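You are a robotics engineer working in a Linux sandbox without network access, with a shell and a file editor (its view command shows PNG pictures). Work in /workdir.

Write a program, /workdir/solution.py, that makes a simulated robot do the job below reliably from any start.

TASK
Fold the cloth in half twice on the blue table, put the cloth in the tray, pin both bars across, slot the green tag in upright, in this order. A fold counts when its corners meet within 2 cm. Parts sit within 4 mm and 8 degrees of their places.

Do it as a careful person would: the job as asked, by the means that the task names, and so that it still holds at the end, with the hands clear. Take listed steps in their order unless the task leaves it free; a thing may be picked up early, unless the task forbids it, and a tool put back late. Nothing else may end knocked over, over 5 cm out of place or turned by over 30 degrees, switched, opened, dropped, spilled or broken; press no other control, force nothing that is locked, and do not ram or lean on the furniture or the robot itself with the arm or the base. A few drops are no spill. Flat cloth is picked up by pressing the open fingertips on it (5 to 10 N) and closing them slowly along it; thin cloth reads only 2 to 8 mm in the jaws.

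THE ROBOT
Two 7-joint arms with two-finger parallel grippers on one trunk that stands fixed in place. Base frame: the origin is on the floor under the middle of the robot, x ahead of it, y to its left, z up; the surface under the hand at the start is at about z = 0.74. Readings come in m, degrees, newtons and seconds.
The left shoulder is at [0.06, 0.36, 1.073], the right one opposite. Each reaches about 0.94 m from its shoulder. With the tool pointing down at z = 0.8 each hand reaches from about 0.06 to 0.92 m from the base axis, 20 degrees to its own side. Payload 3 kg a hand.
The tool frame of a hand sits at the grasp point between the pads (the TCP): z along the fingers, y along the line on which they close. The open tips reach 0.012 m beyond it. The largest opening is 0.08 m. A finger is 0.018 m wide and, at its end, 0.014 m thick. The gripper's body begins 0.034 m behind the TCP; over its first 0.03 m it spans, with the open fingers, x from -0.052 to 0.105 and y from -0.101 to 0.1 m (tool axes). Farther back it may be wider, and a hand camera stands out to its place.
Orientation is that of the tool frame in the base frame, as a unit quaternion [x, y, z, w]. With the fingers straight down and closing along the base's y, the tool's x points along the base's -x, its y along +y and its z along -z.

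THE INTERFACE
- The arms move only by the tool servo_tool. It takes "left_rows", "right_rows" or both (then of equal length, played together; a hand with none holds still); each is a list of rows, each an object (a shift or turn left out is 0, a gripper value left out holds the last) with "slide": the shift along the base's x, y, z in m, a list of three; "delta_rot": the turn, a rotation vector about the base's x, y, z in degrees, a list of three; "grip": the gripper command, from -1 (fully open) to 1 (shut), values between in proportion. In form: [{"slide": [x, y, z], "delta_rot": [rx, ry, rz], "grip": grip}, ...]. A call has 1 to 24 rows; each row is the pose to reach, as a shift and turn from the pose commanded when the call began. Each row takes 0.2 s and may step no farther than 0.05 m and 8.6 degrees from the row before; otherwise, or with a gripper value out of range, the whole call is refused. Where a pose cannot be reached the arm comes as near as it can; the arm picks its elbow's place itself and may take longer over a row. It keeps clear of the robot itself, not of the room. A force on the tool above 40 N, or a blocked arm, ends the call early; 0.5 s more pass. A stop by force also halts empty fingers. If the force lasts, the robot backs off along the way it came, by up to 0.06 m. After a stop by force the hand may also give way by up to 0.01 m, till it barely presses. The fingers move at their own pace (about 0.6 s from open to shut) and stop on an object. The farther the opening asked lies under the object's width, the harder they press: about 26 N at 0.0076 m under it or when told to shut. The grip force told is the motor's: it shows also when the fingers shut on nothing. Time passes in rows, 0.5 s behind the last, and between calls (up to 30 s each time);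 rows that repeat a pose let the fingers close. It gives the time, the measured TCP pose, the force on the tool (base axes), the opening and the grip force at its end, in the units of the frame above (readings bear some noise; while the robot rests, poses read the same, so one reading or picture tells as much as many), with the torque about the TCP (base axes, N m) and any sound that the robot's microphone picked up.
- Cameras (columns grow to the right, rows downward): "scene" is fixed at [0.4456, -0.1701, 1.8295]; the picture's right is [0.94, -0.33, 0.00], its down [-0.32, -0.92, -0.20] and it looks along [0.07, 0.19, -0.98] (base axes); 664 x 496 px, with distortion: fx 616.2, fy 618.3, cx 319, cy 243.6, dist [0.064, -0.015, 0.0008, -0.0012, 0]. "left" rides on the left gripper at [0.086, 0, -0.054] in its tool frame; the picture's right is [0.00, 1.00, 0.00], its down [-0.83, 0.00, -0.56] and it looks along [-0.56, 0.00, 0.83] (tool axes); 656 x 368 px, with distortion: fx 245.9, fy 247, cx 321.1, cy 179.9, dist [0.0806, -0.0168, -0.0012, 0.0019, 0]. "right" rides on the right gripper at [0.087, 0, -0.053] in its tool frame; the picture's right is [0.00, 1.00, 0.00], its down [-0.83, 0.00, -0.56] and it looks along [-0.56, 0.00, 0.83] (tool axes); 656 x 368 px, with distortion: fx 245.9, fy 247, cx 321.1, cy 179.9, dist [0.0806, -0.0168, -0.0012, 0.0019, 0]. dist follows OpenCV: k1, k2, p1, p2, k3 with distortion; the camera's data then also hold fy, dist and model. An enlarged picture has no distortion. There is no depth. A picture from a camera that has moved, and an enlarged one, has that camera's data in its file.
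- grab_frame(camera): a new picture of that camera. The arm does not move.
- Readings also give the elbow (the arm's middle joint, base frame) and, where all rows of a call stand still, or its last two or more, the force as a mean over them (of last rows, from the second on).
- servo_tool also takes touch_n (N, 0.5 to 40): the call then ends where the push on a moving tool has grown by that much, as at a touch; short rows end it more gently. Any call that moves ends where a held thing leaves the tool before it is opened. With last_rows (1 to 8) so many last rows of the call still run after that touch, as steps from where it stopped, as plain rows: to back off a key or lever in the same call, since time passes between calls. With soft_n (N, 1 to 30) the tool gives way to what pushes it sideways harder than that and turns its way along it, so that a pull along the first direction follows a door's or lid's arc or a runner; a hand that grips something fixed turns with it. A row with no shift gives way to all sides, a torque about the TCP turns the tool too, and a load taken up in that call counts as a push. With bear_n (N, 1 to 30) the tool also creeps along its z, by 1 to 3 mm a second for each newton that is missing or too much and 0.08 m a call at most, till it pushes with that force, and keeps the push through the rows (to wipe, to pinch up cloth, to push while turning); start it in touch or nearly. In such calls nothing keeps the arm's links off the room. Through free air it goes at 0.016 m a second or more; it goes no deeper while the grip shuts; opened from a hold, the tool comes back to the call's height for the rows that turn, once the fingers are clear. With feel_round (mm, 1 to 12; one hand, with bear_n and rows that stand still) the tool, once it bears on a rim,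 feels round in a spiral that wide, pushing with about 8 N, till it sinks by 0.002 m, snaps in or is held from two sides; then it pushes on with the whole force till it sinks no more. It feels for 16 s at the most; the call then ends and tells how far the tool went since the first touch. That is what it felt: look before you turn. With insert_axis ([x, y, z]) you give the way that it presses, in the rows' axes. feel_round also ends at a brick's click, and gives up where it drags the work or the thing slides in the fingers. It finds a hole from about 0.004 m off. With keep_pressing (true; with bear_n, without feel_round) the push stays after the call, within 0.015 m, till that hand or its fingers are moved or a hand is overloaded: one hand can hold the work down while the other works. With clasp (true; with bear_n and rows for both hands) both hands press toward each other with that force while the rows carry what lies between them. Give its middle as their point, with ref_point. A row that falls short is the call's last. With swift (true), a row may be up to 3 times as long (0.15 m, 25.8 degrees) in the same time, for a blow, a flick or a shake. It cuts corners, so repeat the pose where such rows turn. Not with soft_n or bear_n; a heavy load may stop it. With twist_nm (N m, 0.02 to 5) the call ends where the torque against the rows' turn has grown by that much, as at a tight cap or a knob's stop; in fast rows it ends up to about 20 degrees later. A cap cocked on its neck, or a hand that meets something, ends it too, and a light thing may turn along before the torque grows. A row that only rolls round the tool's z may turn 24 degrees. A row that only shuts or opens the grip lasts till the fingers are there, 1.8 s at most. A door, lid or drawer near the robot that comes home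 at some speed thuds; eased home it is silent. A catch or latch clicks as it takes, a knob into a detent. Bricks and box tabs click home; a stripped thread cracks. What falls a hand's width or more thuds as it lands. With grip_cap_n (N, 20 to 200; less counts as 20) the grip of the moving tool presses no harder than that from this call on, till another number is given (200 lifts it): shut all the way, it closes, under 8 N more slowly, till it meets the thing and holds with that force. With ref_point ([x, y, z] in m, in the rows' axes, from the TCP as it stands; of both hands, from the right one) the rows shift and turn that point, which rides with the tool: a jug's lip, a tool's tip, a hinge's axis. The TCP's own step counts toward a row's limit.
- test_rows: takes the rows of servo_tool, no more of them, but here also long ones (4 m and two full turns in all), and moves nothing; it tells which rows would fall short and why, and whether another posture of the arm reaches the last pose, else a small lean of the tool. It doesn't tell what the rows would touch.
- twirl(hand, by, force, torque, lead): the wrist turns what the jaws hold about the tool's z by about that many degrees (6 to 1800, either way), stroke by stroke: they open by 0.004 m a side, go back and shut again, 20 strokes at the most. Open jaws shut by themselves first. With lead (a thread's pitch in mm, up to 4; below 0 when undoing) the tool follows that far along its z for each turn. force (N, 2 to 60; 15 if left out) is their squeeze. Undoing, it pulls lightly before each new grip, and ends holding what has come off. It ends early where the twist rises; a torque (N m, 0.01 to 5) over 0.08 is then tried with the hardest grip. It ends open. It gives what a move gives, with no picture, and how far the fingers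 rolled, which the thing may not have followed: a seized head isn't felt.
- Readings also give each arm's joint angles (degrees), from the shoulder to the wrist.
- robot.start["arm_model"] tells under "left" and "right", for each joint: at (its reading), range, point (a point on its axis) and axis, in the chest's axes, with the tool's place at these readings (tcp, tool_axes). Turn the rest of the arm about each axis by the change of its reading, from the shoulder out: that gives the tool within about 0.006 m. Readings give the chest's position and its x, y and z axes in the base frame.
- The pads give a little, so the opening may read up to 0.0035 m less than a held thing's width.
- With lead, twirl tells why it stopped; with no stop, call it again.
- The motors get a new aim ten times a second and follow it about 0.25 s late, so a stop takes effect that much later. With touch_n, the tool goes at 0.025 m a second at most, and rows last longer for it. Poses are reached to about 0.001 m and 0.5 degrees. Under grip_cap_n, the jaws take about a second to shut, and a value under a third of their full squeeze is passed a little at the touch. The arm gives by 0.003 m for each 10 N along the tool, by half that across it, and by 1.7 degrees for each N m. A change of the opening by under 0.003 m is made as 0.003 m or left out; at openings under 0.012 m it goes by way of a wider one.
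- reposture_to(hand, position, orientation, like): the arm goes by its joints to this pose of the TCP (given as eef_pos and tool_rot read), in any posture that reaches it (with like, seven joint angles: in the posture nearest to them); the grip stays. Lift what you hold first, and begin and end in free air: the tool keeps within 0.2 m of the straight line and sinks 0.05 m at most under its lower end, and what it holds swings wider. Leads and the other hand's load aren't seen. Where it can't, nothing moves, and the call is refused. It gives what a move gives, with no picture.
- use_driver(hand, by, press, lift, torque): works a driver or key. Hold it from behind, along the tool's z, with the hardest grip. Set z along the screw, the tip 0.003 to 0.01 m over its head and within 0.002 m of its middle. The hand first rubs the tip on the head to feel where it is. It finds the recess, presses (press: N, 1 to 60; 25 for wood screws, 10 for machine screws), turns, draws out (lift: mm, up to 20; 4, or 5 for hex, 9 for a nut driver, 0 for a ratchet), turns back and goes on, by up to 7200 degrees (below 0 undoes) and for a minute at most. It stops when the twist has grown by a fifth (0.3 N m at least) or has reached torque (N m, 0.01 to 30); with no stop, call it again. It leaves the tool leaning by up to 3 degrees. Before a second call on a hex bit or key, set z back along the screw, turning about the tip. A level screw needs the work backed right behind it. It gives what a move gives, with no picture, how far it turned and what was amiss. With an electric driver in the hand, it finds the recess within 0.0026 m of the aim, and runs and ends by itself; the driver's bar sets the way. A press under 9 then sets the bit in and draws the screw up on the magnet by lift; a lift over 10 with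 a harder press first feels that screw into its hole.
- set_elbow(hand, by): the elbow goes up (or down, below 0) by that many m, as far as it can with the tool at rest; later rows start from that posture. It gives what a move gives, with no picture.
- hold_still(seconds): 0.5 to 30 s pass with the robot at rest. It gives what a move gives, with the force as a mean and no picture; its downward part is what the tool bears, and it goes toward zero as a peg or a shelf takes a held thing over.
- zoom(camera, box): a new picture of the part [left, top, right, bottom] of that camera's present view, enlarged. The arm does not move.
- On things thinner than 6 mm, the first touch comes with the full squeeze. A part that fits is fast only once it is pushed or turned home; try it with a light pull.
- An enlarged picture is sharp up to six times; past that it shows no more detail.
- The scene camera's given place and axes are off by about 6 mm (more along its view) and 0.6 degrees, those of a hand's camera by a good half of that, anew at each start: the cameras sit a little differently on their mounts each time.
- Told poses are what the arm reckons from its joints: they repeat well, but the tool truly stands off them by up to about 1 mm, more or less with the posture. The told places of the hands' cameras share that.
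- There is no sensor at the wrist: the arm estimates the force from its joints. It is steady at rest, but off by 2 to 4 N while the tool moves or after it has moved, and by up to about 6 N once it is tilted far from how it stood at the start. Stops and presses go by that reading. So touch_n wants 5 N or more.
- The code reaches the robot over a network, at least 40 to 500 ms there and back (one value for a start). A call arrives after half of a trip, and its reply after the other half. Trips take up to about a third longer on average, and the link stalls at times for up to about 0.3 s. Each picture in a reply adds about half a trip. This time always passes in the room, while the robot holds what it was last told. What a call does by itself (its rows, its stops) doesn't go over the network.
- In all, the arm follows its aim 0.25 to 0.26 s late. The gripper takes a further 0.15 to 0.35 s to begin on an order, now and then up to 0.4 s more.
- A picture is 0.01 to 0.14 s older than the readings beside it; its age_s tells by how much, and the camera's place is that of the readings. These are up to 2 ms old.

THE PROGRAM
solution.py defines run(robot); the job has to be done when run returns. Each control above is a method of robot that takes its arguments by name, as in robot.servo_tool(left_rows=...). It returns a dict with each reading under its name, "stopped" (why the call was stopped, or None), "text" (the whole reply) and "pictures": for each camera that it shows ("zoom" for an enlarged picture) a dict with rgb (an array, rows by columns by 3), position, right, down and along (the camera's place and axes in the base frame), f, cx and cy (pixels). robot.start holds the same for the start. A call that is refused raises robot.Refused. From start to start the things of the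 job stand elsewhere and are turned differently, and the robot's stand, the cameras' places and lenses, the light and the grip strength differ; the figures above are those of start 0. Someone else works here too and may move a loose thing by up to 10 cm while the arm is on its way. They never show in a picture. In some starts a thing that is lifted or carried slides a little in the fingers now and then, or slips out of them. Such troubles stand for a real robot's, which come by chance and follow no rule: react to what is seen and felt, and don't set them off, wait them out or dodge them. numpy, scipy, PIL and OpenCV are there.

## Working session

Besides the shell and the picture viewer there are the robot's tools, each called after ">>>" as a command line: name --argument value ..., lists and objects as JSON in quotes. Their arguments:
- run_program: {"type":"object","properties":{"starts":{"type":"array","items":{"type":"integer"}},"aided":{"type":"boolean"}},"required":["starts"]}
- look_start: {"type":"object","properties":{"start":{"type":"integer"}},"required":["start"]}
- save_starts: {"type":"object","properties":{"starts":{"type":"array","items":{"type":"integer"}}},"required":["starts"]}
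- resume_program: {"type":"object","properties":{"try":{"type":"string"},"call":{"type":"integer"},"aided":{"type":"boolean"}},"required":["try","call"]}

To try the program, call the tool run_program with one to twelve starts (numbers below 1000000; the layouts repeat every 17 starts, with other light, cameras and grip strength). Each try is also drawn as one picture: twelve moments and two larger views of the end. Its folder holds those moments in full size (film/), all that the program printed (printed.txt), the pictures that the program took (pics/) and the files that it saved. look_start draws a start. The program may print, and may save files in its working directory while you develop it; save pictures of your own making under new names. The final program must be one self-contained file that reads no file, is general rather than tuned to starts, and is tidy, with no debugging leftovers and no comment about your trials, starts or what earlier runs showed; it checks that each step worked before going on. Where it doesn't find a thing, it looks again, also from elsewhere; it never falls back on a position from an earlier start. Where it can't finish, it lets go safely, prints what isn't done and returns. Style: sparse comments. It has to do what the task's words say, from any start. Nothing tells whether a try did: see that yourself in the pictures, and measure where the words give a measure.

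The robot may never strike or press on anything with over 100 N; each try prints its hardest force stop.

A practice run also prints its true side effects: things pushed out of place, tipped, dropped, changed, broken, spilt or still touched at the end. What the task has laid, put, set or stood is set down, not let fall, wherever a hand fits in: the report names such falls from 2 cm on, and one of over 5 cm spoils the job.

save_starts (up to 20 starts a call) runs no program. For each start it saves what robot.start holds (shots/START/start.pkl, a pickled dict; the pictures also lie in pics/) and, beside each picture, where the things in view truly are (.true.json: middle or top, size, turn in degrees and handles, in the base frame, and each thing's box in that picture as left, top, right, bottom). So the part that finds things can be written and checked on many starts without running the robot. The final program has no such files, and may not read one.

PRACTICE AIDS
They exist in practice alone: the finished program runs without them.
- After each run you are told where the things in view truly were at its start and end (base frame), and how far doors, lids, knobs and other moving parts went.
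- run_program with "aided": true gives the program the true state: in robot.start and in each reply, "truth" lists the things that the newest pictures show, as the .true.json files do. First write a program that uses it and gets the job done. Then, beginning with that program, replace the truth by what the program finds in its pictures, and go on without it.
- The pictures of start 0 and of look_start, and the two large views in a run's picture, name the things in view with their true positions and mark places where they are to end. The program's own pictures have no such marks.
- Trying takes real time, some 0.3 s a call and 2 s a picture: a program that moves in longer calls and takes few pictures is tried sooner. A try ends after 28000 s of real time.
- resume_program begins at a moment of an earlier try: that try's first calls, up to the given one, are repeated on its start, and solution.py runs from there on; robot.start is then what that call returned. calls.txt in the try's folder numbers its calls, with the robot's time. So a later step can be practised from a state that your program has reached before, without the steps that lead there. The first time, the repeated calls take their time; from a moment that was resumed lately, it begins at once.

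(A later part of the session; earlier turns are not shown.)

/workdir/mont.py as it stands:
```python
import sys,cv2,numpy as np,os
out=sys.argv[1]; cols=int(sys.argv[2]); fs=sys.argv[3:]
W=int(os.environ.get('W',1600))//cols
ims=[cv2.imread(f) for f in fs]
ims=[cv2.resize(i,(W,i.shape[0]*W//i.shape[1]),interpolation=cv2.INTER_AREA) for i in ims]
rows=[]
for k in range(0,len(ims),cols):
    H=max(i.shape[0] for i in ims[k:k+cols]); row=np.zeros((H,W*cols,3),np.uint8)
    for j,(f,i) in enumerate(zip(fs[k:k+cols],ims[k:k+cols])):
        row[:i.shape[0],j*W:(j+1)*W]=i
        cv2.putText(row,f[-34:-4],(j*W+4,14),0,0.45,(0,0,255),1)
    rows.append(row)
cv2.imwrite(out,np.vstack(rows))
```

>>> run_program --starts '[2,3,4,8,9,10,13,15,16,29]' --aided true

```text
start 2: the program ran to its end; ended at 54 s after 29 calls; force stops 0; side effects: none; picture: runs/061_start2/film.png
truly, at the start (base frame, m): cloth middle [0.58, -0.229, 0.741], its own corners [[0.445, -0.042, 0.741], [0.446, -0.402, 0.742], [0.706, -0.411, 0.741], [0.705, -0.051, 0.741]], 100% lying open; blue table top [0.699, 0.215, 0.74], turned -90.0 degrees; tray top [0.595, 0.115, 0.744], turned -90.0 degrees; keeper bar middle [0.741, -0.248, 0.748], turned -88.0 degrees; keeper bar middle [0.829, -0.295, 0.748], turned 100.0 degrees; green tag middle [0.755, -0.07, 0.78], turned -90.0 degrees; brown mailer front wall middle [0.477, 0.61, 0.741], turned to 0.0 degrees (shut 90.0, open 0.0); brown mailer right front ear middle [0.478, 0.482, 0.741], turned to -0.0 degrees (shut 90.0, open 0.0); brown mailer middle [0.57, 0.61, 0.741], turned -90.0 degrees; brown mailer left front ear middle [0.478, 0.739, 0.741], turned to -0.0 degrees (shut 90.0, open 0.0); brown mailer right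 outer wall middle [0.57, 0.478, 0.741], turned to 0.0 degrees (shut 90.0, open 0.0); brown mailer right wall top middle [0.57, 0.445, 0.741], turned to 0.0 degrees (shut 90.0, open 0.0); brown mailer left outer wall middle [0.57, 0.743, 0.741], turned to 0.0 degrees (shut 90.0, open 0.0); brown mailer right inner wall middle [0.57, 0.414, 0.741], turned to 0.0 degrees (shut 90.0, open 0.0); brown mailer back wall middle [0.663, 0.61, 0.741], turned to -0.0 degrees (shut 90.0, open 0.0); brown mailer left wall top middle [0.57, 0.775, 0.741], turned to 0.0 degrees (shut 90.0, open 0.0)
truly, at the end (base frame, m): cloth middle [0.58, -0.229, 0.741], its own corners [[0.445, -0.042, 0.741], [0.446, -0.402, 0.742], [0.706, -0.411, 0.741], [0.705, -0.051, 0.741]], 100% lying open; blue table top [0.699, 0.215, 0.74], turned -90.0 degrees; tray top [0.595, 0.115, 0.744], turned -90.0 degrees; keeper bar middle [0.741, -0.248, 0.748], turned -88.0 degrees; keeper bar middle [0.829, -0.295, 0.748], turned 100.0 degrees; green tag middle [0.755, -0.07, 0.78], turned -90.0 degrees; red tag middle [0.815, -0.07, 0.78], turned -90.0 degrees; label roll middle [0.948, -0.23, 0.76], turned 90.0 degrees; label roll middle [0.94, -0.305, 0.76], turned 90.0 degrees; label roll middle [0.94, -0.155, 0.76], turned 90.0 degrees; label roll middle [0.948, -0.38, 0.76], turned 90.0 degrees; binding roll middle [0.51, 0.315, 0.756], turned 90.0 degrees; swatch pad middle [0.65, 0.315, 0.752], turned -180.0 degrees; tray middle [0.589, 0.115, 0.767], turned -90.0 degrees
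truly, parts that move: brown mailer front wall turns from 90 (shut) to 0 (open) degrees: 0 at the start, 0 to 0 on the way, 0 at the end; brown mailer right front ear turns from 90 (shut) to 0 (open) degrees: -0 at the start, -0 to -0 on the way, -0 at the end; brown mailer left front ear turns from 90 (shut) to 0 (open) degrees: -0 at the start, -0 to -0 on the way, -0 at the end; brown mailer right outer wall turns from 90 (shut) to 0 (open) degrees: 0 at the start, 0 to 0 on the way, 0 at the end; brown mailer right wall top turns from 90 (shut) to 0 (open) degrees: 0 at the start, 0 to 0 on the way, 0 at the end; brown mailer left outer wall turns from 90 (shut) to 0 (open) degrees: 0 at the start, 0 to 0 on the way, 0 at the end; brown mailer right inner wall turns from 90 (shut) to 0 (open) degrees: 0 at the start, 0 to 0 on the way, 0 at the end; brown mailer back wall turns from 90 (shut) to 0 (open) degrees: -0 at the start, -0 to -0 on the way, -0 at the end

start 3: the program ran to its end; ended at 52 s after 29 calls; force stops 0; side effects: none; picture: runs/061_start3/film.png
truly, at the start (base frame, m): cloth middle [0.554, -0.097, 0.741], its own corners [[0.432, 0.098, 0.741], [0.409, -0.261, 0.742], [0.667, -0.287, 0.741], [0.691, 0.072, 0.741]], 100% lying open; blue table top [0.699, 0.365, 0.74], turned -90.0 degrees; tray top [0.595, 0.265, 0.744], turned -90.0 degrees; keeper bar middle [0.845, -0.051, 0.748], turned 90.0 degrees; keeper bar middle [0.786, -0.096, 0.748], turned -88.0 degrees; green tag middle [0.755, 0.08, 0.78], turned -90.0 degrees; tray middle [0.589, 0.265, 0.767], turned -90.0 degrees; binding roll middle [0.51, 0.465, 0.756], turned 90.0 degrees; swatch pad middle [0.65, 0.465, 0.752], turned -180.0 degrees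; brown mailer right inner wall middle [0.57, 0.564, 0.741], turned to 0.0 degrees (shut 90.0, open 0.0); leaflet middle [0.893, 0.375, 0.873], turned -90.0 degrees; brown mailer right wall top middle [0.57, 0.595, 0.741], turned to 0.0 degrees (shut 90.0, open 0.0); red tag middle [0.815, 0.08, 0.78], turned -90.0 degrees
truly, at the end (base frame, m): cloth middle [0.554, -0.097, 0.741], its own corners [[0.432, 0.098, 0.741], [0.409, -0.261, 0.742], [0.667, -0.287, 0.741], [0.691, 0.072, 0.741]], 100% lying open; blue table top [0.699, 0.365, 0.74], turned -90.0 degrees; tray top [0.595, 0.265, 0.744], turned -90.0 degrees; keeper bar middle [0.845, -0.051, 0.748], turned 90.0 degrees; keeper bar middle [0.786, -0.096, 0.748], turned -88.0 degrees; green tag middle [0.755, 0.08, 0.78], turned -90.0 degrees; red tag middle [0.815, 0.08, 0.78], turned -90.0 degrees; label roll middle [0.948, -0.08, 0.76], turned 90.0 degrees; label roll middle [0.94, -0.155, 0.76], turned 90.0 degrees; label roll middle [0.94, -0.005, 0.76], turned 90.0 degrees; label roll middle [0.948, -0.23, 0.76], turned 90.0 degrees; binding roll middle [0.51, 0.465, 0.756], turned 90.0 degrees; brown mailer right inner wall middle [0.57, 0.564, 0.741], turned to 0.0 degrees (shut 90.0, open 0.0); swatch pad middle [0.65, 0.465, 0.752], turned -180.0 degrees; brown mailer right wall top middle [0.57, 0.595, 0.741], turned to 0.0 degrees (shut 90.0, open 0.0); brown mailer right outer wall middle [0.57, 0.628, 0.741], turned to 0.0 degrees (shut 90.0, open 0.0)
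truly, parts that move: brown mailer right inner wall turns from 90 (shut) to 0 (open) degrees: 0 at the start, 0 to 0 on the way, 0 at the end; brown mailer right wall top turns from 90 (shut) to 0 (open) degrees: 0 at the start, 0 to 0 on the way, 0 at the end; brown mailer right front ear turns from 90 (shut) to 0 (open) degrees: -0 at the start, -0 to -0 on the way, -0 at the end; brown mailer right outer wall turns from 90 (shut) to 0 (open) degrees: 0 at the start, 0 to 0 on the way, 0 at the end; brown mailer right back ear turns from 90 (shut) to 0 (open) degrees: 0 at the start, 0 to 0 on the way, 0 at the end; brown mailer front wall turns from 90 (shut) to 0 (open) degrees: 0 at the start, 0 to 0 on the way, 0 at the end

start 4: the program ran to its end; ended at 48 s after 29 calls; force stops 0; side effects: none; picture: runs/061_start4/film.png
truly, at the start (base frame, m): cloth middle [0.523, -0.036, 0.741], its own corners [[0.398, 0.158, 0.741], [0.38, -0.202, 0.742], [0.639, -0.224, 0.741], [0.657, 0.135, 0.741]], 100% lying open; blue table top [0.649, 0.415, 0.74], turned -90.0 degrees; tray top [0.545, 0.315, 0.744], turned -90.0 degrees; keeper bar middle [0.705, -0.045, 0.748], turned -92.0 degrees; keeper bar middle [0.76, -0.064, 0.748], turned -92.0 degrees; green tag middle [0.705, 0.13, 0.78], turned -90.0 degrees; tray middle [0.539, 0.315, 0.767], turned -90.0 degrees; swatch pad middle [0.6, 0.515, 0.752], turned -180.0 degrees; binding roll middle [0.46, 0.515, 0.756], turned 90.0 degrees; leaflet middle [0.843, 0.425, 0.873], turned -90.0 degrees; red tag middle [0.765, 0.13, 0.78], turned -90.0 degrees; brown mailer right inner wall middle [0.52, 0.614, 0.741], turned to 0.0 degrees (shut 90.0, open 0.0); brown mailer right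 wall top middle [0.52, 0.645, 0.741], turned to 0.0 degrees (shut 90.0, open 0.0); brown mailer right outer wall middle [0.52, 0.678, 0.741], turned to 0.0 degrees (shut 90.0, open 0.0); brown mailer right back ear middle [0.611, 0.682, 0.741], turned to 0.0 degrees (shut 90.0, open 0.0); label roll middle [0.898, -0.18, 0.76], turned 90.0 degrees
truly, at the end (base frame, m): cloth middle [0.523, -0.036, 0.741], its own corners [[0.398, 0.158, 0.741], [0.38, -0.202, 0.742], [0.639, -0.224, 0.741], [0.657, 0.135, 0.741]], 100% lying open; blue table top [0.649, 0.415, 0.74], turned -90.0 degrees; tray top [0.545, 0.315, 0.744], turned -90.0 degrees; keeper bar middle [0.705, -0.045, 0.748], turned -92.0 degrees; keeper bar middle [0.76, -0.064, 0.748], turned -92.0 degrees; green tag middle [0.705, 0.13, 0.78], turned -90.0 degrees; red tag middle [0.765, 0.13, 0.78], turned -90.0 degrees; label roll middle [0.898, -0.03, 0.76], turned 90.0 degrees; label roll middle [0.89, -0.105, 0.76], turned 90.0 degrees; label roll middle [0.89, 0.045, 0.76], turned 90.0 degrees; label roll middle [0.898, -0.18, 0.76], turned 90.0 degrees; binding roll middle [0.46, 0.515, 0.756], turned 90.0 degrees; swatch pad middle [0.6, 0.515, 0.752], turned -180.0 degrees; tray middle [0.539, 0.315, 0.767], turned -90.0 degrees; brown mailer right inner wall middle [0.52, 0.614, 0.741], turned to 0.0 degrees (shut 90.0, open 0.0); brown mailer right wall top middle [0.52, 0.645, 0.741], turned to 0.0 degrees (shut 90.0, open 0.0)
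truly, parts that move: brown mailer right inner wall turns from 90 (shut) to 0 (open) degrees: 0 at the start, 0 to 0 on the way, 0 at the end; brown mailer right wall top turns from 90 (shut) to 0 (open) degrees: 0 at the start, 0 to 0 on the way, 0 at the end; brown mailer right outer wall turns from 90 (shut) to 0 (open) degrees: 0 at the start, 0 to 0 on the way, 0 at the end; brown mailer right back ear turns from 90 (shut) to 0 (open) degrees: 0 at the start, 0 to 0 on the way, 0 at the end; brown mailer right front ear turns from 90 (shut) to 0 (open) degrees: -0 at the start, -0 to -0 on the way, -0 at the end

start 8: the program ran to its end; ended at 54 s after 29 calls; force stops 0; side effects: none; picture: runs/061_start8/film.png
truly, at the start (base frame, m): cloth middle [0.508, -0.187, 0.741], its own corners [[0.381, 0.005, 0.741], [0.367, -0.355, 0.742], [0.626, -0.374, 0.741], [0.64, -0.015, 0.741]], 100% lying open; blue table top [0.649, 0.265, 0.74], turned -90.0 degrees; tray top [0.545, 0.165, 0.744], turned -90.0 degrees; keeper bar middle [0.807, -0.222, 0.748], turned -88.0 degrees; keeper bar middle [0.74, -0.226, 0.748], turned -100.0 degrees; green tag middle [0.705, -0.02, 0.78], turned -90.0 degrees; tray middle [0.539, 0.165, 0.767], turned -90.0 degrees; swatch pad middle [0.6, 0.365, 0.752], turned -180.0 degrees; leaflet middle [0.843, 0.275, 0.873], turned -90.0 degrees; binding roll middle [0.46, 0.365, 0.756], turned 90.0 degrees; red tag middle [0.765, -0.02, 0.78], turned -90.0 degrees; brown mailer right inner wall middle [0.52, 0.463, 0.741], turned to 0.0 degrees (shut 90.0, open 0.0); brown mailer right wall top middle [0.52, 0.495, 0.741], turned to 0.0 degrees (shut 90.0, open 0.0); brown mailer right back ear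 middle [0.612, 0.532, 0.741], turned to 0.0 degrees (shut 90.0, open 0.0); brown mailer right outer wall middle [0.52, 0.527, 0.741], turned to 0.0 degrees (shut 90.0, open 0.0); label roll middle [0.89, -0.255, 0.76], turned 90.0 degrees
truly, at the end (base frame, m): cloth middle [0.508, -0.187, 0.741], its own corners [[0.381, 0.005, 0.741], [0.367, -0.355, 0.742], [0.626, -0.374, 0.741], [0.64, -0.015, 0.741]], 100% lying open; blue table top [0.649, 0.265, 0.74], turned -90.0 degrees; tray top [0.545, 0.165, 0.744], turned -90.0 degrees; keeper bar middle [0.807, -0.222, 0.748], turned -88.0 degrees; keeper bar middle [0.74, -0.226, 0.748], turned -100.0 degrees; green tag middle [0.705, -0.02, 0.78], turned -90.0 degrees; label roll middle [0.89, -0.255, 0.76], turned 90.0 degrees; label roll middle [0.898, -0.18, 0.76], turned 90.0 degrees; red tag middle [0.765, -0.02, 0.78], turned -90.0 degrees; label roll middle [0.89, -0.105, 0.76], turned 90.0 degrees; label roll middle [0.898, -0.33, 0.76], turned 90.0 degrees; binding roll middle [0.46, 0.365, 0.756], turned 90.0 degrees; brown mailer right inner wall middle [0.52, 0.463, 0.741], turned to 0.0 degrees (shut 90.0, open 0.0); brown mailer right wall top middle [0.52, 0.495, 0.741], turned to 0.0 degrees (shut 90.0, open 0.0); brown mailer right front ear middle [0.428, 0.532, 0.741], turned to -0.0 degrees (shut 90.0, open 0.0); brown mailer right outer wall middle [0.52, 0.527, 0.741], turned to 0.0 degrees (shut 90.0, open 0.0)
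truly, parts that move: brown mailer right inner wall turns from 90 (shut) to 0 (open) degrees: 0 at the start, 0 to 0 on the way, 0 at the end; brown mailer right wall top turns from 90 (shut) to 0 (open) degrees: 0 at the start, 0 to 0 on the way, 0 at the end; brown mailer right back ear turns from 90 (shut) to 0 (open) degrees: 0 at the start, 0 to 0 on the way, 0 at the end; brown mailer right outer wall turns from 90 (shut) to 0 (open) degrees: 0 at the start, 0 to 0 on the way, 0 at the end; brown mailer front wall turns from 90 (shut) to 0 (open) degrees: 0 at the start, 0 to 0 on the way, 0 at the end; brown mailer back wall turns from 90 (shut) to 0 (open) degrees: -0 at the start, -0 to -0 on the way, -0 at the end; brown mailer right front ear turns from 90 (shut) to 0 (open) degrees: -0 at the start, -0 to -0 on the way, -0 at the end

start 9: the program ran to its end; ended at 47 s after 29 calls; force stops 0; side effects: none; picture: runs/061_start9/film.png
truly, at the start (base frame, m): cloth middle [0.566, -0.136, 0.741], its own corners [[0.44, 0.057, 0.741], [0.424, -0.303, 0.742], [0.683, -0.323, 0.741], [0.699, 0.036, 0.741]], 100% lying open; blue table top [0.699, 0.315, 0.74], turned -90.0 degrees; tray top [0.595, 0.215, 0.744], turned -90.0 degrees; keeper bar middle [0.76, -0.179, 0.748], turned -87.0 degrees; keeper bar middle [0.876, -0.097, 0.748], turned -90.0 degrees; green tag middle [0.755, 0.03, 0.78], turned -90.0 degrees; tray middle [0.589, 0.215, 0.767], turned -90.0 degrees; binding roll middle [0.51, 0.415, 0.756], turned 90.0 degrees; swatch pad middle [0.65, 0.415, 0.752], turned -180.0 degrees; leaflet middle [0.893, 0.325, 0.873], turned -90.0 degrees; brown mailer right inner wall middle [0.57, 0.514, 0.741],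 turned to 0.0 degrees (shut 90.0, open 0.0); red tag middle [0.815, 0.03, 0.78], turned -90.0 degrees; brown mailer right wall top middle [0.57, 0.545, 0.741], turned to 0.0 degrees (shut 90.0, open 0.0); brown mailer right outer wall middle [0.57, 0.578, 0.741], turned to 0.0 degrees (shut 90.0, open 0.0); brown mailer right back ear middle [0.662, 0.582, 0.741], turned to 0.0 degrees (shut 90.0, open 0.0); brown mailer right front ear middle [0.478, 0.582, 0.741], turned to -0.0 degrees (shut 90.0, open 0.0)
truly, at the end (base frame, m): cloth middle [0.566, -0.136, 0.741], its own corners [[0.44, 0.057, 0.741], [0.424, -0.303, 0.742], [0.683, -0.323, 0.741], [0.699, 0.036, 0.741]], 100% lying open; blue table top [0.699, 0.315, 0.74], turned -90.0 degrees; tray top [0.595, 0.215, 0.744], turned -90.0 degrees; keeper bar middle [0.76, -0.179, 0.748], turned -87.0 degrees; keeper bar middle [0.876, -0.097, 0.748], turned -90.0 degrees; green tag middle [0.755, 0.03, 0.78], turned -90.0 degrees; label roll middle [0.94, -0.205, 0.76], turned 90.0 degrees; red tag middle [0.815, 0.03, 0.78], turned -90.0 degrees; label roll middle [0.948, -0.13, 0.76], turned 90.0 degrees; label roll middle [0.94, -0.055, 0.76], turned 90.0 degrees; label roll middle [0.948, -0.28, 0.76], turned 90.0 degrees; binding roll middle [0.51, 0.415, 0.756], turned 90.0 degrees; brown mailer right front ear middle [0.478, 0.582, 0.741], turned to -0.0 degrees (shut 90.0, open 0.0); brown mailer right inner wall middle [0.57, 0.514, 0.741], turned to 0.0 degrees (shut 90.0, open 0.0); brown mailer right wall top middle [0.57, 0.545, 0.741], turned to 0.0 degrees (shut 90.0, open 0.0); brown mailer right outer wall middle [0.57, 0.578, 0.741], turned to 0.0 degrees (shut 90.0, open 0.0)
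truly, parts that move: brown mailer right inner wall turns from 90 (shut) to 0 (open) degrees: 0 at the start, 0 to 0 on the way, 0 at the end; brown mailer right wall top turns from 90 (shut) to 0 (open) degrees: 0 at the start, 0 to 0 on the way, 0 at the end; brown mailer right outer wall turns from 90 (shut) to 0 (open) degrees: 0 at the start, 0 to 0 on the way, 0 at the end; brown mailer right back ear turns from 90 (shut) to 0 (open) degrees: 0 at the start, 0 to 0 on the way, 0 at the end; brown mailer right front ear turns from 90 (shut) to 0 (open) degrees: -0 at the start, -0 to -0 on the way, -0 at the end; brown mailer front wall turns from 90 (shut) to 0 (open) degrees: 0 at the start, 0 to 0 on the way, 0 at the end

start 10: the program ran to its end; ended at 51 s after 29 calls; force stops 0; side effects: none; picture: runs/061_start10/film.png
truly, at the start (base frame, m): cloth middle [0.568, -0.076, 0.741], its own corners [[0.424, 0.103, 0.741], [0.443, -0.256, 0.742], [0.703, -0.251, 0.741], [0.684, 0.108, 0.741]], 100% lying open; blue table top [0.699, 0.365, 0.74], turned -90.0 degrees; tray top [0.595, 0.265, 0.744], turned -90.0 degrees; keeper bar middle [0.739, -0.153, 0.748], turned -88.0 degrees; keeper bar middle [0.849, -0.006, 0.748], turned -92.0 degrees; green tag middle [0.755, 0.08, 0.78], turned -90.0 degrees; tray middle [0.589, 0.265, 0.767], turned -90.0 degrees; leaflet middle [0.893, 0.375, 0.873], turned -90.0 degrees; swatch pad middle [0.65, 0.465, 0.752], turned -180.0 degrees; red tag middle [0.815, 0.08, 0.78], turned -90.0 degrees; brown mailer right inner wall middle [0.57, 0.563, 0.741], turned to 0.0 degrees (shut 90.0, open 0.0)
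truly, at the end (base frame, m): cloth middle [0.568, -0.076, 0.741], its own corners [[0.424, 0.103, 0.741], [0.443, -0.256, 0.742], [0.703, -0.251, 0.741], [0.684, 0.108, 0.741]], 100% lying open; blue table top [0.699, 0.365, 0.74], turned -90.0 degrees; tray top [0.595, 0.265, 0.744], turned -90.0 degrees; keeper bar middle [0.739, -0.153, 0.748], turned -88.0 degrees; keeper bar middle [0.849, -0.006, 0.748], turned -92.0 degrees; green tag middle [0.755, 0.08, 0.78], turned -90.0 degrees; label roll middle [0.94, -0.155, 0.76], turned 90.0 degrees; label roll middle [0.948, -0.08, 0.76], turned 90.0 degrees; red tag middle [0.815, 0.08, 0.78], turned -90.0 degrees; label roll middle [0.948, -0.23, 0.76], turned 90.0 degrees; label roll middle [0.94, -0.005, 0.76], turned 90.0 degrees; binding roll middle [0.51, 0.465, 0.756], turned 90.0 degrees; brown mailer right inner wall middle [0.57, 0.563, 0.741], turned to 0.0 degrees (shut 90.0, open 0.0); swatch pad middle [0.65, 0.465, 0.752], turned -180.0 degrees; brown mailer right front ear middle [0.478, 0.632, 0.741], turned to -0.0 degrees (shut 90.0, open 0.0); brown mailer right wall top middle [0.57, 0.595, 0.741], turned to 0.0 degrees (shut 90.0, open 0.0)
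truly, parts that move: brown mailer right inner wall turns from 90 (shut) to 0 (open) degrees: 0 at the start, 0 to 0 on the way, 0 at the end; brown mailer right wall top turns from 90 (shut) to 0 (open) degrees: 0 at the start, 0 to 0 on the way, 0 at the end; brown mailer right outer wall turns from 90 (shut) to 0 (open) degrees: 0 at the start, 0 to 0 on the way, 0 at the end; brown mailer right back ear turns from 90 (shut) to 0 (open) degrees: 0 at the start, 0 to 0 on the way, 0 at the end; brown mailer right front ear turns from 90 (shut) to 0 (open) degrees: -0 at the start, -0 to -0 on the way, -0 at the end; brown mailer front wall turns from 90 (shut) to 0 (open) degrees: 0 at the start, 0 to 0 on the way, 0 at the end

start 13: the program ran to its end; ended at 56 s after 29 calls; force stops 0; side effects: none; picture: runs/061_start13/film.png
truly, at the start (base frame, m): cloth middle [0.51, -0.157, 0.741], its own corners [[0.377, 0.031, 0.741], [0.375, -0.329, 0.742], [0.635, -0.339, 0.741], [0.637, 0.02, 0.741]], 100% lying open; blue table top [0.649, 0.315, 0.74], turned -90.0 degrees; tray top [0.545, 0.215, 0.744], turned -90.0 degrees; keeper bar middle [0.697, -0.198, 0.748], turned -94.0 degrees; keeper bar middle [0.748, -0.159, 0.748], turned -92.0 degrees; green tag middle [0.705, 0.03, 0.78], turned -90.0 degrees; tray middle [0.539, 0.215, 0.767], turned -90.0 degrees; leaflet middle [0.843, 0.325, 0.873], turned -90.0 degrees; red tag middle [0.765, 0.03, 0.78], turned -90.0 degrees; swatch pad middle [0.6, 0.415, 0.752], turned -180.0 degrees; binding roll middle [0.46, 0.415, 0.756], turned 90.0 degrees; brown mailer right inner wall middle [0.52, 0.514, 0.741], turned to 0.0 degrees (shut 90.0, open 0.0); brown mailer right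 wall top middle [0.52, 0.545, 0.741], turned to 0.0 degrees (shut 90.0, open 0.0)
truly, at the end (base frame, m): cloth middle [0.51, -0.157, 0.741], its own corners [[0.377, 0.031, 0.741], [0.375, -0.329, 0.742], [0.635, -0.339, 0.741], [0.637, 0.02, 0.741]], 100% lying open; blue table top [0.649, 0.315, 0.74], turned -90.0 degrees; tray top [0.545, 0.215, 0.744], turned -90.0 degrees; keeper bar middle [0.697, -0.198, 0.748], turned -94.0 degrees; keeper bar middle [0.748, -0.159, 0.748], turned -92.0 degrees; green tag middle [0.705, 0.03, 0.78], turned -90.0 degrees; label roll middle [0.89, -0.205, 0.76], turned 90.0 degrees; label roll middle [0.898, -0.13, 0.76], turned 90.0 degrees; red tag middle [0.765, 0.03, 0.78], turned -90.0 degrees; label roll middle [0.898, -0.28, 0.76], turned 90.0 degrees; label roll middle [0.89, -0.055, 0.76], turned 90.0 degrees; binding roll middle [0.46, 0.415, 0.756], turned 90.0 degrees; brown mailer right inner wall middle [0.52, 0.514, 0.741], turned to 0.0 degrees (shut 90.0, open 0.0); brown mailer right wall top middle [0.52, 0.545, 0.741], turned to 0.0 degrees (shut 90.0, open 0.0); swatch pad middle [0.6, 0.415, 0.752], turned -180.0 degrees; brown mailer right front ear middle [0.428, 0.582, 0.741], turned to -0.0 degrees (shut 90.0, open 0.0)
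truly, parts that move: brown mailer right inner wall turns from 90 (shut) to 0 (open) degrees: 0 at the start, 0 to 0 on the way, 0 at the end; brown mailer right wall top turns from 90 (shut) to 0 (open) degrees: 0 at the start, 0 to 0 on the way, 0 at the end; brown mailer right outer wall turns from 90 (shut) to 0 (open) degrees: 0 at the start, 0 to 0 on the way, 0 at the end; brown mailer right back ear turns from 90 (shut) to 0 (open) degrees: 0 at the start, 0 to 0 on the way, 0 at the end; brown mailer front wall turns from 90 (shut) to 0 (open) degrees: 0 at the start, 0 to 0 on the way, 0 at the end; brown mailer right lid wing turns from 90 (shut) to 0 (open) degrees: 0 at the start, 0 to 0 on the way, 0 at the end; brown mailer right front ear turns from 90 (shut) to 0 (open) degrees: -0 at the start, -0 to -0 on the way, -0 at the end

start 15: the program ran to its end; ended at 53 s after 29 calls; force stops 0; side effects: none; picture: runs/061_start15/film.png
truly, at the start (base frame, m): cloth middle [0.515, -0.112, 0.741], its own corners [[0.381, 0.075, 0.741], [0.38, -0.285, 0.742], [0.64, -0.294, 0.741], [0.641, 0.065, 0.741]], 100% lying open; blue table top [0.649, 0.315, 0.74], turned -90.0 degrees; tray top [0.545, 0.215, 0.744], turned -90.0 degrees; keeper bar middle [0.759, -0.182, 0.748], turned -85.0 degrees; keeper bar middle [0.824, -0.206, 0.748], turned 93.0 degrees; green tag middle [0.705, 0.03, 0.78], turned -90.0 degrees; tray middle [0.539, 0.215, 0.767], turned -90.0 degrees; binding roll middle [0.46, 0.415, 0.756], turned 90.0 degrees; swatch pad middle [0.6, 0.415, 0.752], turned -180.0 degrees; brown mailer right inner wall middle [0.52, 0.513, 0.741], turned to 0.0 degrees (shut 90.0, open 0.0); red tag middle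 [0.765, 0.03, 0.78], turned -90.0 degrees; leaflet middle [0.843, 0.325, 0.873], turned -90.0 degrees; brown mailer right wall top middle [0.52, 0.545, 0.741], turned to 0.0 degrees (shut 90.0, open 0.0); brown mailer right outer wall middle [0.52, 0.577, 0.741], turned to 0.0 degrees (shut 90.0, open 0.0); brown mailer right front ear middle [0.428, 0.582, 0.741], turned to -0.0 degrees (shut 90.0, open 0.0)
truly, at the end (base frame, m): cloth middle [0.515, -0.112, 0.741], its own corners [[0.381, 0.075, 0.741], [0.38, -0.285, 0.742], [0.64, -0.294, 0.741], [0.641, 0.065, 0.741]], 100% lying open; blue table top [0.649, 0.315, 0.74], turned -90.0 degrees; tray top [0.545, 0.215, 0.744], turned -90.0 degrees; keeper bar middle [0.759, -0.182, 0.748], turned -85.0 degrees; keeper bar middle [0.824, -0.206, 0.748], turned 93.0 degrees; green tag middle [0.705, 0.03, 0.78], turned -90.0 degrees; label roll middle [0.89, -0.205, 0.76], turned 90.0 degrees; label roll middle [0.898, -0.13, 0.76], turned 90.0 degrees; label roll middle [0.89, -0.055, 0.76], turned 90.0 degrees; label roll middle [0.898, -0.28, 0.76], turned 90.0 degrees; red tag middle [0.765, 0.03, 0.78], turned -90.0 degrees; binding roll middle [0.46, 0.415, 0.756], turned 90.0 degrees; tray middle [0.539, 0.215, 0.767], turned -90.0 degrees
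truly, parts that move: brown mailer right inner wall turns from 90 (shut) to 0 (open) degrees: 0 at the start, 0 to 0 on the way, 0 at the end; brown mailer right wall top turns from 90 (shut) to 0 (open) degrees: 0 at the start, 0 to 0 on the way, 0 at the end; brown mailer right outer wall turns from 90 (shut) to 0 (open) degrees: 0 at the start, 0 to 0 on the way, 0 at the end; brown mailer right front ear turns from 90 (shut) to 0 (open) degrees: -0 at the start, -0 to -0 on the way, -0 at the end; brown mailer right back ear turns from 90 (shut) to 0 (open) degrees: 0 at the start, 0 to 0 on the way, 0 at the end; brown mailer right lid wing turns from 90 (shut) to 0 (open) degrees: 0 at the start, 0 to 0 on the way, 0 at the end

start 16: the program ran to its end; ended at 44 s after 29 calls; force stops 0; side effects: none; picture: runs/061_start16/film.png
truly, at the start (base frame, m): cloth middle [0.53, -0.029, 0.741], its own corners [[0.395, 0.158, 0.741], [0.396, -0.202, 0.742], [0.656, -0.211, 0.741], [0.655, 0.149, 0.741]], 100% lying open; blue table top [0.649, 0.415, 0.74], turned -90.0 degrees; tray top [0.545, 0.315, 0.744], turned -90.0 degrees; keeper bar middle [0.819, -0.137, 0.748], turned 84.0 degrees; keeper bar middle [0.696, -0.077, 0.748], turned 87.0 degrees; green tag middle [0.705, 0.13, 0.78], turned -90.0 degrees; tray middle [0.539, 0.315, 0.767], turned -90.0 degrees; swatch pad middle [0.6, 0.515, 0.752], turned -180.0 degrees; leaflet middle [0.843, 0.425, 0.873], turned -90.0 degrees; binding roll middle [0.46, 0.515, 0.756], turned 90.0 degrees; red tag middle [0.765, 0.13, 0.78], turned -90.0 degrees; label roll middle [0.898, -0.18, 0.76], turned 90.0 degrees; label roll middle [0.89, -0.105, 0.76], turned 90.0 degrees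; brown mailer right inner wall middle [0.52, 0.613, 0.741], turned to 0.0 degrees (shut 90.0, open 0.0); label roll middle [0.898, -0.03, 0.76], turned 90.0 degrees
truly, at the end (base frame, m): cloth middle [0.53, -0.029, 0.741], its own corners [[0.395, 0.158, 0.741], [0.396, -0.202, 0.742], [0.656, -0.211, 0.741], [0.655, 0.149, 0.741]], 100% lying open; blue table top [0.649, 0.415, 0.74], turned -90.0 degrees; tray top [0.545, 0.315, 0.744], turned -90.0 degrees; keeper bar middle [0.819, -0.137, 0.748], turned 84.0 degrees; keeper bar middle [0.696, -0.077, 0.748], turned 87.0 degrees; green tag middle [0.705, 0.13, 0.78], turned -90.0 degrees; red tag middle [0.765, 0.13, 0.78], turned -90.0 degrees; label roll middle [0.89, -0.105, 0.76], turned 90.0 degrees; label roll middle [0.898, -0.03, 0.76], turned 90.0 degrees; label roll middle [0.89, 0.045, 0.76], turned 90.0 degrees; label roll middle [0.898, -0.18, 0.76], turned 90.0 degrees; binding roll middle [0.46, 0.515, 0.756], turned 90.0 degrees; swatch pad middle [0.6, 0.515, 0.752], turned -180.0 degrees; tray middle [0.539, 0.315, 0.767], turned -90.0 degrees; brown mailer right inner wall middle [0.52, 0.613, 0.741], turned to 0.0 degrees (shut 90.0, open 0.0); brown mailer right wall top middle [0.52, 0.645, 0.741], turned to 0.0 degrees (shut 90.0, open 0.0)
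truly, parts that move: brown mailer right inner wall turns from 90 (shut) to 0 (open) degrees: 0 at the start, 0 to 0 on the way, 0 at the end; brown mailer right wall top turns from 90 (shut) to 0 (open) degrees: 0 at the start, 0 to 0 on the way, 0 at the end; brown mailer right outer wall turns from 90 (shut) to 0 (open) degrees: 0 at the start, 0 to 0 on the way, 0 at the end; brown mailer right back ear turns from 90 (shut) to 0 (open) degrees: 0 at the start, 0 to 0 on the way, 0 at the end; brown mailer right front ear turns from 90 (shut) to 0 (open) degrees: -0 at the start, -0 to -0 on the way, -0 at the end

start 29: the program ran to its end; ended at 49 s after 29 calls; force stops 0; side effects: none; picture: runs/061_start29/film.png
truly, at the start (base frame, m): cloth middle [0.523, -0.094, 0.741], its own corners [[0.38, 0.086, 0.741], [0.397, -0.273, 0.742], [0.657, -0.269, 0.741], [0.64, 0.089, 0.741]], 100% lying open; blue table top [0.649, 0.365, 0.74], turned -90.0 degrees; tray top [0.545, 0.265, 0.744], turned -90.0 degrees; keeper bar middle [0.699, -0.15, 0.748], turned -96.0 degrees; keeper bar middle [0.804, -0.018, 0.748], turned -91.0 degrees; green tag middle [0.705, 0.08, 0.78], turned -90.0 degrees; tray middle [0.539, 0.265, 0.767], turned -90.0 degrees; leaflet middle [0.843, 0.375, 0.873], turned -90.0 degrees; red tag middle [0.765, 0.08, 0.78], turned -90.0 degrees; label roll middle [0.898, -0.23, 0.76], turned 90.0 degrees; label roll middle [0.89, -0.155, 0.76], turned 90.0 degrees; swatch pad middle [0.6, 0.465, 0.752], turned -180.0 degrees; label roll middle [0.898, -0.08, 0.76], turned 90.0 degrees; binding roll middle [0.46, 0.465, 0.756], turned 90.0 degrees; label roll middle [0.89, -0.005, 0.76], turned 90.0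 degrees; brown mailer right inner wall middle [0.52, 0.564, 0.741], turned to 0.0 degrees (shut 90.0, open 0.0)
truly, at the end (base frame, m): cloth middle [0.523, -0.094, 0.741], its own corners [[0.38, 0.086, 0.741], [0.397, -0.273, 0.742], [0.657, -0.269, 0.741], [0.64, 0.089, 0.741]], 100% lying open; blue table top [0.649, 0.365, 0.74], turned -90.0 degrees; tray top [0.545, 0.265, 0.744], turned -90.0 degrees; keeper bar middle [0.699, -0.15, 0.748], turned -96.0 degrees; keeper bar middle [0.804, -0.018, 0.748], turned -91.0 degrees; green tag middle [0.705, 0.08, 0.78], turned -90.0 degrees; label roll middle [0.89, -0.155, 0.76], turned 90.0 degrees; label roll middle [0.898, -0.08, 0.76], turned 90.0 degrees; red tag middle [0.765, 0.08, 0.78], turned -90.0 degrees; label roll middle [0.898, -0.23, 0.76], turned 90.0 degrees; label roll middle [0.89, -0.005, 0.76], turned 90.0 degrees; binding roll middle [0.46, 0.465, 0.756], turned 90.0 degrees; swatch pad middle [0.6, 0.465, 0.752], turned -180.0 degrees; brown mailer right inner wall middle [0.52, 0.564, 0.741], turned to 0.0 degrees (shut 90.0, open 0.0); brown mailer right wall top middle [0.52, 0.595, 0.741], turned to 0.0 degrees (shut 90.0, open 0.0); brown mailer right front ear middle [0.428, 0.632, 0.741], turned to -0.0 degrees (shut 90.0, open 0.0)
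truly, parts that move: brown mailer right inner wall turns from 90 (shut) to 0 (open) degrees: 0 at the start, 0 to 0 on the way, 0 at the end; brown mailer right wall top turns from 90 (shut) to 0 (open) degrees: 0 at the start, 0 to 0 on the way, 0 at the end; brown mailer right outer wall turns from 90 (shut) to 0 (open) degrees: 0 at the start, 0 to 0 on the way, 0 at the end; brown mailer right back ear turns from 90 (shut) to 0 (open) degrees: 0 at the start, 0 to 0 on the way, 0 at the end; brown mailer front wall turns from 90 (shut) to 0 (open) degrees: 0 at the start, 0 to 0 on the way, 0 at the end; brown mailer right front ear turns from 90 (shut) to 0 (open) degrees: -0 at the start, -0 to -0 on the way, -0 at the end
```

```bash
cd /workdir; grep -h ">>" runs/061_*/log.txt | cut -c1-200 | sort | uniq -c | sort -rn | head -8; python mont.py view/a.png 4 runs/061_start10/[0-9]*.png; W=1600 python mont.py view/b.png 4 runs/061_start*/02_*.png
```

```text
      1    >> ['left hand out of reach, approached as far as the arm can: row 10 (row 10: the arm is stretched; short by 0.014 m and 4.0 degrees)']
      1    >> ['left hand out of reach, approached as far as the arm can: row 1 (row 1: the arm is stretched; short by 0.007 m and 4.0 degrees)']
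```

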